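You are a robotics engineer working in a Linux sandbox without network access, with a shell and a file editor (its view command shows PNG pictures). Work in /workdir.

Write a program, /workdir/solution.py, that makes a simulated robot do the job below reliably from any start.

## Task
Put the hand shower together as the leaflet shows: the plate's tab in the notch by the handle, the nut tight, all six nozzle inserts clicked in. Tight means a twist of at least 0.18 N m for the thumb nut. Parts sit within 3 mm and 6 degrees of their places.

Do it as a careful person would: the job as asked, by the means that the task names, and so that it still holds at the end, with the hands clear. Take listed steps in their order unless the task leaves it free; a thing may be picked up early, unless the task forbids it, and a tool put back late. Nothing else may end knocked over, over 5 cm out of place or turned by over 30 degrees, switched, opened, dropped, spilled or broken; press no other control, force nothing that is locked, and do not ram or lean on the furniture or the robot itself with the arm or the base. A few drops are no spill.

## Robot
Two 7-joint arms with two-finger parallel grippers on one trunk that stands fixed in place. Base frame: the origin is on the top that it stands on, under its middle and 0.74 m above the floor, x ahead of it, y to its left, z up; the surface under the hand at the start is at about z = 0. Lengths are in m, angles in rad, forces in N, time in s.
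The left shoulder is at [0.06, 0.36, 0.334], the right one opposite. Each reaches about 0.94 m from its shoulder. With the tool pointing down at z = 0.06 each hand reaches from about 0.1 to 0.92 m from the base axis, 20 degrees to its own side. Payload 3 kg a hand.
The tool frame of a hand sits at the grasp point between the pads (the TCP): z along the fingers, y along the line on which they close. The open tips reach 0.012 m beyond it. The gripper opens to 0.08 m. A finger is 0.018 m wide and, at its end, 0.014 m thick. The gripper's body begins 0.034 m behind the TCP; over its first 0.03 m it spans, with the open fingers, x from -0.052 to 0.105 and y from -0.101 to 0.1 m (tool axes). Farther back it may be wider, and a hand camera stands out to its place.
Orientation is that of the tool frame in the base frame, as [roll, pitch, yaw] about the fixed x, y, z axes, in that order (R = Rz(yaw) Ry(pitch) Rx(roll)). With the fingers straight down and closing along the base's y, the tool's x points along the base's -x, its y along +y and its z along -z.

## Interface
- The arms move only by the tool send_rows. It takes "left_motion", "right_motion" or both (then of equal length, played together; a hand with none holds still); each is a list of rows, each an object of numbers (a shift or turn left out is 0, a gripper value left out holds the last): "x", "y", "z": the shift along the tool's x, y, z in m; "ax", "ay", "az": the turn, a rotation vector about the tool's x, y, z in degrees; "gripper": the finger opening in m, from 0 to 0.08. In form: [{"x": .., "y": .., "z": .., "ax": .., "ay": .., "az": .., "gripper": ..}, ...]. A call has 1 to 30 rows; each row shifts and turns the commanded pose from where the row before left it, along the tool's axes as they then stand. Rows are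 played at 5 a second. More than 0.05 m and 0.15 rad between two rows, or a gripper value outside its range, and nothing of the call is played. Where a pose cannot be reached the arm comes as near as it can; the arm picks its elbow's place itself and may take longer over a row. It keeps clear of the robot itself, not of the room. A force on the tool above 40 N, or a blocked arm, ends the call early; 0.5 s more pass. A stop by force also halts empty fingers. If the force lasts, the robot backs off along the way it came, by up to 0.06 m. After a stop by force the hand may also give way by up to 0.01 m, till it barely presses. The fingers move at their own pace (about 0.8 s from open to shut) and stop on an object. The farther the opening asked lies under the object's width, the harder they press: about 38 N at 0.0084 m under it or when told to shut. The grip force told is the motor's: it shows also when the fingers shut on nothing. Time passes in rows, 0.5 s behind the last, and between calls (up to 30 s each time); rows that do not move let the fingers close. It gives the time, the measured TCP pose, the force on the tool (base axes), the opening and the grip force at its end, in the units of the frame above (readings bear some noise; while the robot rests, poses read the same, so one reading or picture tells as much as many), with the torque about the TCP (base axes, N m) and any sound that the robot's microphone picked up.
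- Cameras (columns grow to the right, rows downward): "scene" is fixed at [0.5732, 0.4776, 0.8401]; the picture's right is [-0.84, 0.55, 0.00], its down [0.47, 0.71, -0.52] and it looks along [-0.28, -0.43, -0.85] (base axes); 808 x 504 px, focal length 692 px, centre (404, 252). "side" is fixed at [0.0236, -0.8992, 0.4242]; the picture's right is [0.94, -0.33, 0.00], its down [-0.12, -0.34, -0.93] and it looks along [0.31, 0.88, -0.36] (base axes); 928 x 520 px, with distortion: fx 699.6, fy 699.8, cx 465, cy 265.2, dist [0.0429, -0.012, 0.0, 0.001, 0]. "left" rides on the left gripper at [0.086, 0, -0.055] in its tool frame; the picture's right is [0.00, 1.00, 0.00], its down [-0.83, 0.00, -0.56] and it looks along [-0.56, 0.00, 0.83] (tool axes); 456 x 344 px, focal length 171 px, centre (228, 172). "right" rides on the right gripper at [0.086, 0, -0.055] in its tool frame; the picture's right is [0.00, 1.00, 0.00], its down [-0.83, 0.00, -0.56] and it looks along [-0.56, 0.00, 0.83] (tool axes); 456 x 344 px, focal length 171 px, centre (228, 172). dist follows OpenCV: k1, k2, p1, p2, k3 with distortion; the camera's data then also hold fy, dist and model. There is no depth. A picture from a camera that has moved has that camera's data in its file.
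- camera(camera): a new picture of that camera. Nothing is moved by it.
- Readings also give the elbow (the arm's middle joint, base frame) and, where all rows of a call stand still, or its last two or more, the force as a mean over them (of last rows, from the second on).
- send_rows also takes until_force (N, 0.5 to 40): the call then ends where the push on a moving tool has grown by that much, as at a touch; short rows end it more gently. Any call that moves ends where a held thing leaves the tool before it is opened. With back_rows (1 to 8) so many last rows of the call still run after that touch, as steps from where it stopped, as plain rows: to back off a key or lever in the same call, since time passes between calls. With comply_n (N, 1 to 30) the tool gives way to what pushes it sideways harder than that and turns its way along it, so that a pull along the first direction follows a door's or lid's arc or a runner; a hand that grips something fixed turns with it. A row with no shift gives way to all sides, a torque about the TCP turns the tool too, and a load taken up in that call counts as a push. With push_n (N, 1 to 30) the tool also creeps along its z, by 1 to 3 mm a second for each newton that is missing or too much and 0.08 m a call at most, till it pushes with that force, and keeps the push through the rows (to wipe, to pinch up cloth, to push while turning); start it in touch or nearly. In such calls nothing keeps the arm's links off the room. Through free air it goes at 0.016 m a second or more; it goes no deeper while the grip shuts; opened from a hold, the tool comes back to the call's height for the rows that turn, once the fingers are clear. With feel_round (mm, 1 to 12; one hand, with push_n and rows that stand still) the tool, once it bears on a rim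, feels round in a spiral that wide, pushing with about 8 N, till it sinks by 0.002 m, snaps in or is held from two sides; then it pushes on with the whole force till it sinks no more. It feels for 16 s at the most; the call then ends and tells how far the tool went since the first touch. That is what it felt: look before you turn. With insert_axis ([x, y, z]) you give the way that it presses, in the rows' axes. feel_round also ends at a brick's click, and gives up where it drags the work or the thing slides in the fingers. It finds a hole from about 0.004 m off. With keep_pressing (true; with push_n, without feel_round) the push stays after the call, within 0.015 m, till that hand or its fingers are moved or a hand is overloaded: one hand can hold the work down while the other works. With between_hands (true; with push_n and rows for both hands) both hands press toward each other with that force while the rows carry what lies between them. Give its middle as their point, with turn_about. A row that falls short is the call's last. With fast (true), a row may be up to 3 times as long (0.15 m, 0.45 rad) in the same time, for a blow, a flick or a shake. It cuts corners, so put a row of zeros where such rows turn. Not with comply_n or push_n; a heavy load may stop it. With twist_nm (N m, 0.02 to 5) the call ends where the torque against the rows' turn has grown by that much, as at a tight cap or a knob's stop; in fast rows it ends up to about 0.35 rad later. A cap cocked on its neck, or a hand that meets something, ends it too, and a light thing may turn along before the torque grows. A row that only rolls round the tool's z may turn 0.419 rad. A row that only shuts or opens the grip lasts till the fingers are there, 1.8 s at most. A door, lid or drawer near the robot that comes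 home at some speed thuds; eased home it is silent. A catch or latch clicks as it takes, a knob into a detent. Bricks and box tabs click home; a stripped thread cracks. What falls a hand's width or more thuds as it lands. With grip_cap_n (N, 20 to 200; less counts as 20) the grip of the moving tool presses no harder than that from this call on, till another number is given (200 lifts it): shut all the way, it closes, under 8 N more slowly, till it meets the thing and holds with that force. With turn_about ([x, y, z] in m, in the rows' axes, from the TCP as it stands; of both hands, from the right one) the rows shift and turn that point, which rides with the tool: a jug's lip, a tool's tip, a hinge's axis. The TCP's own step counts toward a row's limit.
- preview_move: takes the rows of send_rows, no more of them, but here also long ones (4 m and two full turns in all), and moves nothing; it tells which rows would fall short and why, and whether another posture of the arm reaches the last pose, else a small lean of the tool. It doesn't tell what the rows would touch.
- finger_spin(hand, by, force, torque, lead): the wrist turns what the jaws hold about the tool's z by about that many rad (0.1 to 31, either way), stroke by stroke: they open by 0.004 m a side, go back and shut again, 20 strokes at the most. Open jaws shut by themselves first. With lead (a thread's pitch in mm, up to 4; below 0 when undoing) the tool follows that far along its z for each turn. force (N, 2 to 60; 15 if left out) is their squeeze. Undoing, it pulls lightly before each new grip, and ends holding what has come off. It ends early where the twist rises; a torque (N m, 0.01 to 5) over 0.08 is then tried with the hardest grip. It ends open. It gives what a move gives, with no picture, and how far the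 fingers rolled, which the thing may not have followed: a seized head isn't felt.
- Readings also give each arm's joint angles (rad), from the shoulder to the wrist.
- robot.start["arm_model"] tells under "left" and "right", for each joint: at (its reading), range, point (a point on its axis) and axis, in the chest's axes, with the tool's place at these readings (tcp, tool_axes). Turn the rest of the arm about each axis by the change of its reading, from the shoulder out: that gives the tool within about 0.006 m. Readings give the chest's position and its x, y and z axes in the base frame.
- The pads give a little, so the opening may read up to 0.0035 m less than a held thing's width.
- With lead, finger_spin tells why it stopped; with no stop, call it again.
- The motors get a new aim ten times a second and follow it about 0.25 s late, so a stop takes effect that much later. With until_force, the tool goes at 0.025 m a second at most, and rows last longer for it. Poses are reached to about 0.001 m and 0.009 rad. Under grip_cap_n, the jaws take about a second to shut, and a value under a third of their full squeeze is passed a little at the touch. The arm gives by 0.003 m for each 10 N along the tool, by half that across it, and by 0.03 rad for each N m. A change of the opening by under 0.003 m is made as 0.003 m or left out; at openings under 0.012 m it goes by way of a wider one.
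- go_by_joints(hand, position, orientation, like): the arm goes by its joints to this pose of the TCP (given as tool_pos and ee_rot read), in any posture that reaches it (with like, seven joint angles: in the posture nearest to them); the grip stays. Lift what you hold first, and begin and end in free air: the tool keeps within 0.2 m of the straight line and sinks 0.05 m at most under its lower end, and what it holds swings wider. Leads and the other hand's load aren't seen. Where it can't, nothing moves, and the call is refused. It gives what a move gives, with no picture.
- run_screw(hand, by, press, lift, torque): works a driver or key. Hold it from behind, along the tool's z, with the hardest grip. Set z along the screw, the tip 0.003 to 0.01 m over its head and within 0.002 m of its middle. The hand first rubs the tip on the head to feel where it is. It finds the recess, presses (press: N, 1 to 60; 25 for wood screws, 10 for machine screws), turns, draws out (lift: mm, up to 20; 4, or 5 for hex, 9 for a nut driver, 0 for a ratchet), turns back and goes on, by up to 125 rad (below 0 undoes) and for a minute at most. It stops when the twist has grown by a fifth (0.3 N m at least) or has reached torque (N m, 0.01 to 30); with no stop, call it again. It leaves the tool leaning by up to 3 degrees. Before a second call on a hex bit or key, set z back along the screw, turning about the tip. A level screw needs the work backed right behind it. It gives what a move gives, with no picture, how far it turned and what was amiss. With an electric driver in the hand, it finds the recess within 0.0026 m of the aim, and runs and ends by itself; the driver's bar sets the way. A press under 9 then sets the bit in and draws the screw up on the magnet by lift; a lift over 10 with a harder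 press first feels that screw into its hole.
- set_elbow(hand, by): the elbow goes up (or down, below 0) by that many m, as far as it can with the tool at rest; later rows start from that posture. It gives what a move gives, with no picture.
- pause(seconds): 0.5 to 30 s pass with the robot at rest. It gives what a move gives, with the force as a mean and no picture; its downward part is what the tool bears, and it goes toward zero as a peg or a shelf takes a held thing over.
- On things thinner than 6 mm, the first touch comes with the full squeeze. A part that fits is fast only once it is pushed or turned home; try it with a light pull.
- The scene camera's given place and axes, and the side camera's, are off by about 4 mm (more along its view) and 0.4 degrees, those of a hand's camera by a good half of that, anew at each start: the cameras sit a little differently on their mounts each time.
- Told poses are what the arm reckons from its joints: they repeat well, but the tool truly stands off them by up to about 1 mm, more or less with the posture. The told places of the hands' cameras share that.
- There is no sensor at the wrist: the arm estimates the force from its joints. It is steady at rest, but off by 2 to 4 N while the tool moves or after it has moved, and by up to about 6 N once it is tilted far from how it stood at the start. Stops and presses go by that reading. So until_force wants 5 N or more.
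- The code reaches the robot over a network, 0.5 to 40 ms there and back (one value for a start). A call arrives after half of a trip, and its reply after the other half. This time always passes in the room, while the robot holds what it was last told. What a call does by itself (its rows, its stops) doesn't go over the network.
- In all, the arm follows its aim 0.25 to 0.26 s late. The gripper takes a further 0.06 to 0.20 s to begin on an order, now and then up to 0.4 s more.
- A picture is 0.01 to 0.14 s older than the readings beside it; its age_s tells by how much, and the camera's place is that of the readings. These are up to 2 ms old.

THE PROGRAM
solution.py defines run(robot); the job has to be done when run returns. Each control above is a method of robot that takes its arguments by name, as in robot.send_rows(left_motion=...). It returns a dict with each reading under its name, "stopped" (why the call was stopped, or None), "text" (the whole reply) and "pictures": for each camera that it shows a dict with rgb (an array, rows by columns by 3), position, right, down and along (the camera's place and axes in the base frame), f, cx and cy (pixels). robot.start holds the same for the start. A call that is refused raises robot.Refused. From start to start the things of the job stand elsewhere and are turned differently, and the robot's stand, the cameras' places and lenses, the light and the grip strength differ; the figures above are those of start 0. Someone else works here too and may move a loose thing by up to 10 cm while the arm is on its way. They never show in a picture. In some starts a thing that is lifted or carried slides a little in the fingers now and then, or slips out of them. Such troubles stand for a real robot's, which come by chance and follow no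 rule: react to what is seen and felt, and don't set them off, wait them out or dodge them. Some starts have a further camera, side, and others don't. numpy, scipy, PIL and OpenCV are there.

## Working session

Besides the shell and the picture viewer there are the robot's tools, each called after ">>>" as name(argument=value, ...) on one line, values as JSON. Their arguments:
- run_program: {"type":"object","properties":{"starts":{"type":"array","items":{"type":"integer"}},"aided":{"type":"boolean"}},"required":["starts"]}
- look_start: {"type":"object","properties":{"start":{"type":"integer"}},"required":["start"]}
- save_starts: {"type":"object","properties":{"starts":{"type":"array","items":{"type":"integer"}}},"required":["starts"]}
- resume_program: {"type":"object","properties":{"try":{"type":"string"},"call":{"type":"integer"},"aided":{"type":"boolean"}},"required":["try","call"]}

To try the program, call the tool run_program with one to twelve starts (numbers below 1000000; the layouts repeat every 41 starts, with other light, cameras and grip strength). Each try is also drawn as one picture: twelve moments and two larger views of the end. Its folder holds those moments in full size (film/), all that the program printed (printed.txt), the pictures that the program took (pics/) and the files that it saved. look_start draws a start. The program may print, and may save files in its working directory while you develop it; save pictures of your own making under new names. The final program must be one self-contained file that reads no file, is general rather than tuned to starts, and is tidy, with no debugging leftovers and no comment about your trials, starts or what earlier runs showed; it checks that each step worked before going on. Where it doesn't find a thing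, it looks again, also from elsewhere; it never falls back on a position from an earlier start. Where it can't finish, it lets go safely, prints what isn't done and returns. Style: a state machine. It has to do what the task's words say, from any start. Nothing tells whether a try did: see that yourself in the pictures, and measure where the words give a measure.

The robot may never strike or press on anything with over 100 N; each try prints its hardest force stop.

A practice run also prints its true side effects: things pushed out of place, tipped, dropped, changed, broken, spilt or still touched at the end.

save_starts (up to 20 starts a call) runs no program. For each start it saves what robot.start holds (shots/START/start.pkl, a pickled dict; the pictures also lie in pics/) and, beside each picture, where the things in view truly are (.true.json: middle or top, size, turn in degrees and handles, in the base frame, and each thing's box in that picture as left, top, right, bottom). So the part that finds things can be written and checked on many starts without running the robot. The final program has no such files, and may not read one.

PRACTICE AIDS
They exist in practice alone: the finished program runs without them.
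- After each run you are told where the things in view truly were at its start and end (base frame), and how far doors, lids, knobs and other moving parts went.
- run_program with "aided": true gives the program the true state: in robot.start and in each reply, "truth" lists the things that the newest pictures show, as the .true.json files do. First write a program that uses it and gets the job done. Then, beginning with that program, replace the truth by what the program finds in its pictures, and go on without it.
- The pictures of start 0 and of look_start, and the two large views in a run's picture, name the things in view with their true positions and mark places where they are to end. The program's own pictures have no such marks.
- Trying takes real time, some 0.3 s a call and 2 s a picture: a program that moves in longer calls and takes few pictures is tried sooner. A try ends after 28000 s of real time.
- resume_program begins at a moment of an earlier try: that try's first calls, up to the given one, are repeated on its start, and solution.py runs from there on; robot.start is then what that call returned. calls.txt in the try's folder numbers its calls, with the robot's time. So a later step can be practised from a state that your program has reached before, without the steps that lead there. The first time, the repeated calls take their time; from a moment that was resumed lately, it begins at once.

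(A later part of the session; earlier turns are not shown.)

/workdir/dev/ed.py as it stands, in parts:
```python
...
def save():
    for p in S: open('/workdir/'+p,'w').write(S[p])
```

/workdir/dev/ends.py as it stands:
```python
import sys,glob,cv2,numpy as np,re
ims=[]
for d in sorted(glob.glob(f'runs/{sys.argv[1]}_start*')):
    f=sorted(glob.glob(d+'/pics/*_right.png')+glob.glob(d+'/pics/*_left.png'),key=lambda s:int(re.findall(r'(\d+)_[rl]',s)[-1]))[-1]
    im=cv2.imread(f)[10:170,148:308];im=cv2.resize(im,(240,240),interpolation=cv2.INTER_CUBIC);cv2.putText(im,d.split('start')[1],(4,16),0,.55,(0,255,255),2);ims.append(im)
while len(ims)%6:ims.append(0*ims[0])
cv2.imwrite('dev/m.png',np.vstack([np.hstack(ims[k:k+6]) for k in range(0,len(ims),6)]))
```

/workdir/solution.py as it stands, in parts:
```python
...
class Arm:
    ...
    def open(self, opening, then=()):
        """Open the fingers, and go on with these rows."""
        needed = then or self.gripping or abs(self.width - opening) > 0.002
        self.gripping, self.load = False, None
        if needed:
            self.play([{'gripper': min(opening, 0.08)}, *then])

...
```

>>> run_program(starts=[236,237,238,239,240])

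```text
start 236: the program ran to its end; ended at 556 s after 440 calls; force stops 0; side effects: none; picture: runs/073_start236/film.png
truly, at the start (base frame, m): shower body middle [0.207, -0.247, 0.028], turned -90.0 degrees; flow disc middle [0.148, -0.025, 0.005], turned -104.0 degrees; rotor middle [0.232, 0.023, 0.006], turned -83.0 degrees; face plate middle [0.334, -0.001, 0.01], turned -82.0 degrees; spray ring middle [0.333, 0.142, 0.004], turned -118.0 degrees; nozzle insert middle [0.349, -0.375, 0.015], turned -90.0 degrees; nozzle insert middle [0.349, -0.43, 0.015], turned -90.0 degrees; nozzle insert middle [0.349, -0.485, 0.015], turned -90.0 degrees; nozzle insert middle [0.401, -0.375, 0.015], turned -90.0 degrees; nozzle insert middle [0.401, -0.43, 0.015], turned -90.0 degrees; nozzle insert middle [0.401, -0.485, 0.015], turned -90.0 degrees; thumb nut middle [0.13, -0.454, 0.006], turned -122.0 degrees; leaflet middle [0.568, -0.159, 0.133], turned -90.0 degrees
truly, at the end (base frame, m): shower body middle [0.274, 0.04, 0.028], turned -107.0 degrees; flow disc middle [0.296, 0.109, 0.017], turned -87.0 degrees; rotor middle [0.296, 0.11, 0.027], turned -114.0 degrees; face plate middle [0.294, 0.107, 0.04], turned -106.0 degrees; spray ring middle [0.295, 0.11, 0.044], turned 167.0 degrees; nozzle insert middle [0.322, 0.136, 0.041], turned 163.0 degrees; nozzle insert middle [0.304, 0.073, 0.041], turned 119.0 degrees; nozzle insert middle [0.258, 0.12, 0.041], turned 44.0 degrees; nozzle insert middle [0.286, 0.147, 0.041], turned -16.0 degrees; nozzle insert middle [0.331, 0.099, 0.041], turned 29.0 degrees; nozzle insert middle [0.267, 0.083, 0.041], turned -76.0 degrees; thumb nut middle [0.295, 0.11, 0.055], turned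 -98.0 degrees
flow disc fitted
rotor fitted
face plate fitted
spray ring fitted
thumb nut fitted
nozzle insert fitted
nozzle insert fitted
nozzle insert fitted
nozzle insert fitted
nozzle insert fitted
nozzle insert fitted
The hand shower is put together.

start 237: the program ran to its end; ended at 740 s after 557 calls; force stops 0; side effects: none; picture: runs/073_start237/film.png
truly, at the start (base frame, m): shower body middle [0.215, -0.296, 0.028], turned -86.0 degrees; flow disc middle [0.184, -0.052, 0.005], turned -103.0 degrees; rotor middle [0.094, -0.029, 0.006], turned -91.0 degrees; face plate middle [0.354, -0.061, 0.01], turned -47.0 degrees; spray ring middle [0.157, 0.137, 0.004], turned -70.0 degrees; nozzle insert middle [0.349, -0.425, 0.015], turned -90.0 degrees; nozzle insert middle [0.349, -0.48, 0.015], turned -90.0 degrees; nozzle insert middle [0.349, -0.535, 0.015], turned -90.0 degrees; nozzle insert middle [0.401, -0.425, 0.015], turned -90.0 degrees; nozzle insert middle [0.401, -0.48, 0.015], turned -90.0 degrees; nozzle insert middle [0.401, -0.535, 0.015], turned -90.0 degrees; thumb nut middle [0.137, -0.482, 0.006], turned -87.0 degrees; leaflet middle [0.581, -0.12, 0.133], turned -86.0 degrees
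truly, at the end (base frame, m): shower body middle [0.286, 0.041, 0.028], turned -106.0 degrees; flow disc middle [0.307, 0.111, 0.017], turned -168.0 degrees; rotor middle [0.307, 0.111, 0.027], turned -171.0 degrees; face plate middle [0.306, 0.108, 0.04], turned -106.0 degrees; spray ring middle [0.307, 0.112, 0.044], turned -72.0 degrees; nozzle insert middle [0.316, 0.074, 0.041], turned 103.0 degrees; nozzle insert middle [0.298, 0.148, 0.041], turned -16.0 degrees; nozzle insert middle [0.343, 0.101, 0.041], turned 60.0 degrees; nozzle insert middle [0.279, 0.085, 0.041], turned -125.0 degrees; nozzle insert middle [0.27, 0.122, 0.041], turned 43.0 degrees; nozzle insert middle [0.334, 0.137, 0.041], turned -58.0 degrees; thumb nut middle [0.306, 0.111, 0.055], turned 116.0 degrees
flow disc fitted
rotor fitted
face plate fitted
spray ring fitted
thumb nut fitted
nozzle insert fitted
nozzle insert fitted
nozzle insert fitted
nozzle insert fitted
nozzle insert fitted
the nozzle insert left the fingers
the nozzle insert is not in its place
the nozzle insert lay tilted by 90 degrees
the nozzle insert lay tilted by 90 degrees
nozzle insert fitted
The hand shower is put together.

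start 238: the program ran to its end; ended at 631 s after 496 calls; force stops 0; side effects: none; picture: runs/073_start238/film.png
truly, at the start (base frame, m): shower body middle [0.229, -0.266, 0.028], turned -91.0 degrees; flow disc middle [0.186, -0.044, 0.005], turned -70.0 degrees; rotor middle [0.274, -0.042, 0.006], turned -75.0 degrees; face plate middle [0.378, -0.048, 0.01], turned -81.0 degrees; spray ring middle [0.221, 0.075, 0.004], turned -54.0 degrees; nozzle insert middle [0.349, -0.425, 0.015], turned -90.0 degrees; nozzle insert middle [0.349, -0.48, 0.015], turned -90.0 degrees; nozzle insert middle [0.349, -0.535, 0.015], turned -90.0 degrees; nozzle insert middle [0.401, -0.425, 0.015], turned -90.0 degrees; nozzle insert middle [0.401, -0.48, 0.015], turned -90.0 degrees; nozzle insert middle [0.401, -0.535, 0.015], turned -90.0 degrees; thumb nut middle [0.227, -0.524, 0.006], turned -107.0 degrees; leaflet middle [0.592, -0.263, 0.133], turned -86.0 degrees
truly, at the end (base frame, m): shower body middle [0.286, 0.039, 0.028], turned -103.0 degrees; flow disc middle [0.302, 0.11, 0.017], turned -67.0 degrees; rotor middle [0.302, 0.11, 0.027], turned -117.0 degrees; face plate middle [0.302, 0.107, 0.04], turned -103.0 degrees; spray ring middle [0.303, 0.111, 0.044], turned -100.0 degrees; nozzle insert middle [0.314, 0.074, 0.041], turned 107.0 degrees; nozzle insert middle [0.266, 0.119, 0.041], turned 47.0 degrees; nozzle insert middle [0.329, 0.138, 0.041], turned -55.0 degrees; nozzle insert middle [0.34, 0.102, 0.041], turned 46.0 degrees; nozzle insert middle [0.277, 0.083, 0.041], turned -73.0 degrees; nozzle insert middle [0.292, 0.147, 0.041], turned 39.0 degrees; thumb nut middle [0.303, 0.11, 0.055], turned -158.0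 degrees
flow disc fitted
rotor fitted
face plate fitted
spray ring fitted
thumb nut fitted
nozzle insert fitted
nozzle insert fitted
nozzle insert fitted
the nozzle insert left the fingers
the nozzle insert is not in its place
the nozzle insert lay tilted by 180 degrees
nozzle insert fitted
nozzle insert fitted
nozzle insert fitted
The hand shower is put together.

start 239: the program ran to its end; ended at 606 s after 472 calls; force stops 0; side effects: none; picture: runs/073_start239/film.png
truly, at the start (base frame, m): shower body middle [0.225, -0.304, 0.028], turned -78.0 degrees; flow disc middle [0.166, -0.107, 0.005], turned -88.0 degrees; rotor middle [0.094, 0.079, 0.006], turned -105.0 degrees; face plate middle [0.355, -0.053, 0.01], turned -60.0 degrees; spray ring middle [0.347, 0.068, 0.004], turned -84.0 degrees; nozzle insert middle [0.349, -0.375, 0.015], turned -90.0 degrees; nozzle insert middle [0.349, -0.43, 0.015], turned -90.0 degrees; nozzle insert middle [0.349, -0.485, 0.015], turned -90.0 degrees; nozzle insert middle [0.401, -0.375, 0.015], turned -90.0 degrees; nozzle insert middle [0.401, -0.43, 0.015], turned -90.0 degrees; nozzle insert middle [0.401, -0.485, 0.015], turned -90.0 degrees; thumb nut middle [0.265, -0.533, 0.006], turned -64.0 degrees; leaflet middle [0.558, -0.065, 0.133], turned -88.0 degrees
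truly, at the end (base frame, m): shower body middle [0.284, 0.036, 0.028], turned -108.0 degrees; flow disc middle [0.307, 0.105, 0.017], turned -119.0 degrees; face plate middle [0.306, 0.102, 0.04], turned -109.0 degrees; spray ring middle [0.307, 0.106, 0.044], turned -71.0 degrees; nozzle insert middle [0.314, 0.068, 0.041], turned 91.0 degrees; nozzle insert middle [0.278, 0.08, 0.041], turned 132.0 degrees; nozzle insert middle [0.3, 0.142, 0.041], turned 27.0 degrees; nozzle insert middle [0.343, 0.093, 0.041], turned -108.0 degrees; nozzle insert middle [0.336, 0.13, 0.041], turned -8.0 degrees; nozzle insert middle [0.271, 0.117, 0.041], turned 60.0 degrees; thumb nut middle [0.307, 0.105, 0.055], turned -153.0 degrees
pick: no grip on the flow disc: the fingers are 0.000 apart
pick: the flow disc is no longer there
flow disc fitted
rotor fitted
face plate fitted
spray ring fitted
thumb nut fitted
nozzle insert fitted
nozzle insert fitted
nozzle insert fitted
nozzle insert fitted
nozzle insert fitted
nozzle insert fitted
The hand shower is put together.

start 240: the program ran to its end; ended at 628 s after 470 calls; force stops 0; side effects: none; picture: runs/073_start240/film.png
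truly, at the start (base frame, m): shower body middle [0.24, -0.282, 0.028], turned -80.0 degrees; flow disc middle [0.09, -0.178, 0.005], turned -110.0 degrees; rotor middle [0.181, -0.019, 0.006], turned -53.0 degrees; face plate middle [0.352, -0.028, 0.01], turned -92.0 degrees; spray ring middle [0.223, 0.154, 0.004], turned -53.0 degrees; nozzle insert middle [0.349, -0.425, 0.015], turned -90.0 degrees; nozzle insert middle [0.349, -0.48, 0.015], turned -90.0 degrees; nozzle insert middle [0.349, -0.535, 0.015], turned -90.0 degrees; nozzle insert middle [0.401, -0.425, 0.015], turned -90.0 degrees; nozzle insert middle [0.401, -0.48, 0.015], turned -90.0 degrees; nozzle insert middle [0.401, -0.535, 0.015], turned -90.0 degrees; thumb nut middle [0.153, -0.499, 0.006], turned -57.0 degrees; leaflet middle [0.565, -0.233, 0.133], turned -86.0 degrees
truly, at the end (base frame, m): shower body middle [0.291, 0.044, 0.028], turned -99.0 degrees; flow disc middle [0.303, 0.116, 0.017], turned 168.0 degrees; rotor middle [0.302, 0.116, 0.027], turned -43.0 degrees; face plate middle [0.302, 0.113, 0.04], turned -98.0 degrees; spray ring middle [0.303, 0.117, 0.044], turned -175.0 degrees; nozzle insert middle [0.317, 0.081, 0.041], turned 111.0 degrees; nozzle insert middle [0.265, 0.122, 0.041], turned 52.0 degrees; nozzle insert middle [0.326, 0.147, 0.041], turned -68.0 degrees; nozzle insert middle [0.34, 0.111, 0.041], turned 51.0 degrees; nozzle insert middle [0.279, 0.087, 0.041], turned -68.0 degrees; nozzle insert middle [0.288, 0.152, 0.041], turned 9.0 degrees; thumb nut middle [0.303, 0.116, 0.055], turned 39.0 degrees
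flow disc fitted
rotor fitted
pick: the face plate is no longer there
face plate fitted
spray ring fitted
thumb nut fitted
nozzle insert fitted
nozzle insert fitted
nozzle insert fitted
nozzle insert fitted
nozzle insert fitted
nozzle insert fitted
The hand shower is put together.
```

```bash
cd /workdir && python3 dev/ends.py 072 && cp dev/m.png dev/m72.png && python3 dev/ends.py 073 && python3 - <<'E'
from PIL import Image
a,b=Image.open('dev/m72.png'),Image.open('dev/m.png')
m=Image.new('RGB',(max(a.width,b.width),a.height+b.height)); m.paste(a,(0,0)); m.paste(b,(0,a.height)); m.save('dev/m_last.png')
E
cmp solution.py runs/073_start240/solution.py && echo same
echo "tries with a drop:"; grep -l "left the fingers" runs/07[0-3]_start*/printed.txt | wc -l
echo "drops:"; cat runs/07[0-3]_start*/printed.txt | grep -c "left the fingers"
echo "tries with empty grip/part gone:"; grep -l -E "no grip|no longer there|do not get round" runs/07[0-3]_start*/printed.txt | wc -l
echo "finished:"; grep -l "is put together" runs/07[0-3]_start*/printed.txt | wc -l
cat runs/07[0-3]_start*/printed.txt | grep -v -E "fitted|put together" | sed -E 's/[0-9.]+ (degrees|apart)//' | sort | uniq -c | sort -rn
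```

```text
same
tries with a drop:
11
drops:
16
tries with empty grip/part gone:
12
finished:
41
     13 the nozzle insert lay tilted by 
      6 the nozzle insert is not in its place
      4 the rotor lay tilted by 
      4 put_in_hole: the nozzle insert left the fingers
      4 pick: the face plate is no longer there
      3 the spray ring is not in its place
      3 put_on_stud: the spray ring left the fingers
      3 pick: the flow disc is no longer there
      3 pick: no grip on the face plate: the fingers are 
      2 the thumb nut is not in its place
      2 the rotor is not in its place
      2 the nozzle insert left the fingers
      2 the face plate left the fingers
      2 the face plate is not in its place
      2 put_on_stud: the rotor left the fingers
      2 put_on_stud: the rotor does not go down
      2 pick: no grip on the flow disc: the fingers are 
      2 lift_out: the thumb nut is no longer there
      2 lift_out: no grip on the thumb nut: the fingers are 
      1 turn_over: the thumb nut left the fingers
      1 the thumb nut lay upside down
      1 the thumb nut lay tilted by 
      1 the thumb nut is not in sight
      1 the spray ring is not in sight
      1 the handle is out of reach
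      1 the flow disc left the fingers
      1 the flow disc is not in its place
      1 set_down: the thumb nut left the fingers
      1 pick: the thumb nut is no longer there
      1 pick: the spray ring is no longer there
      1 pick: the rotor is no longer there
      1 pick: the fingers do not get round the flow disc
      1 pick: no grip on the thumb nut: the fingers are 
      1 pick: no grip on the spray ring: the fingers are 
      1 pick: no grip on the rotor: the fingers are 
      1 lift_out: the right arm finds no way there
```

View /workdir/dev/m_last.png

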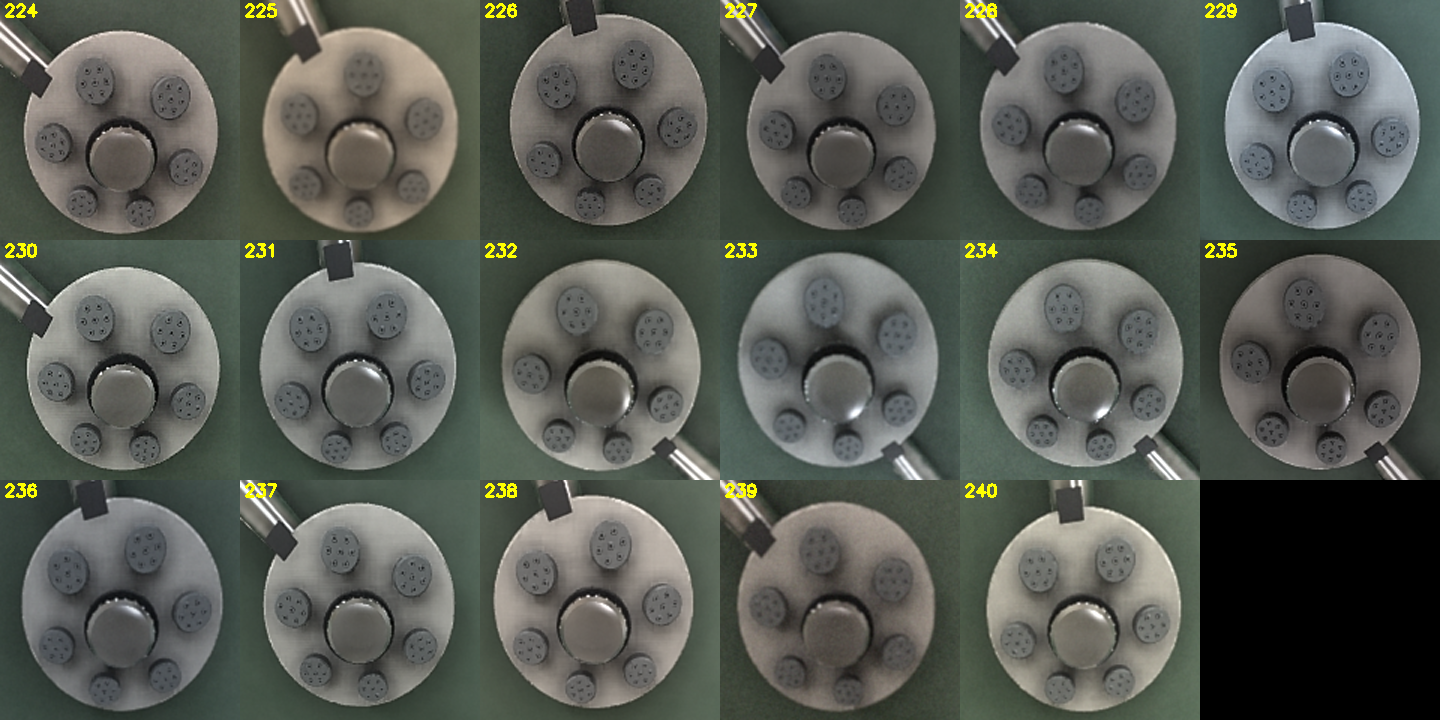

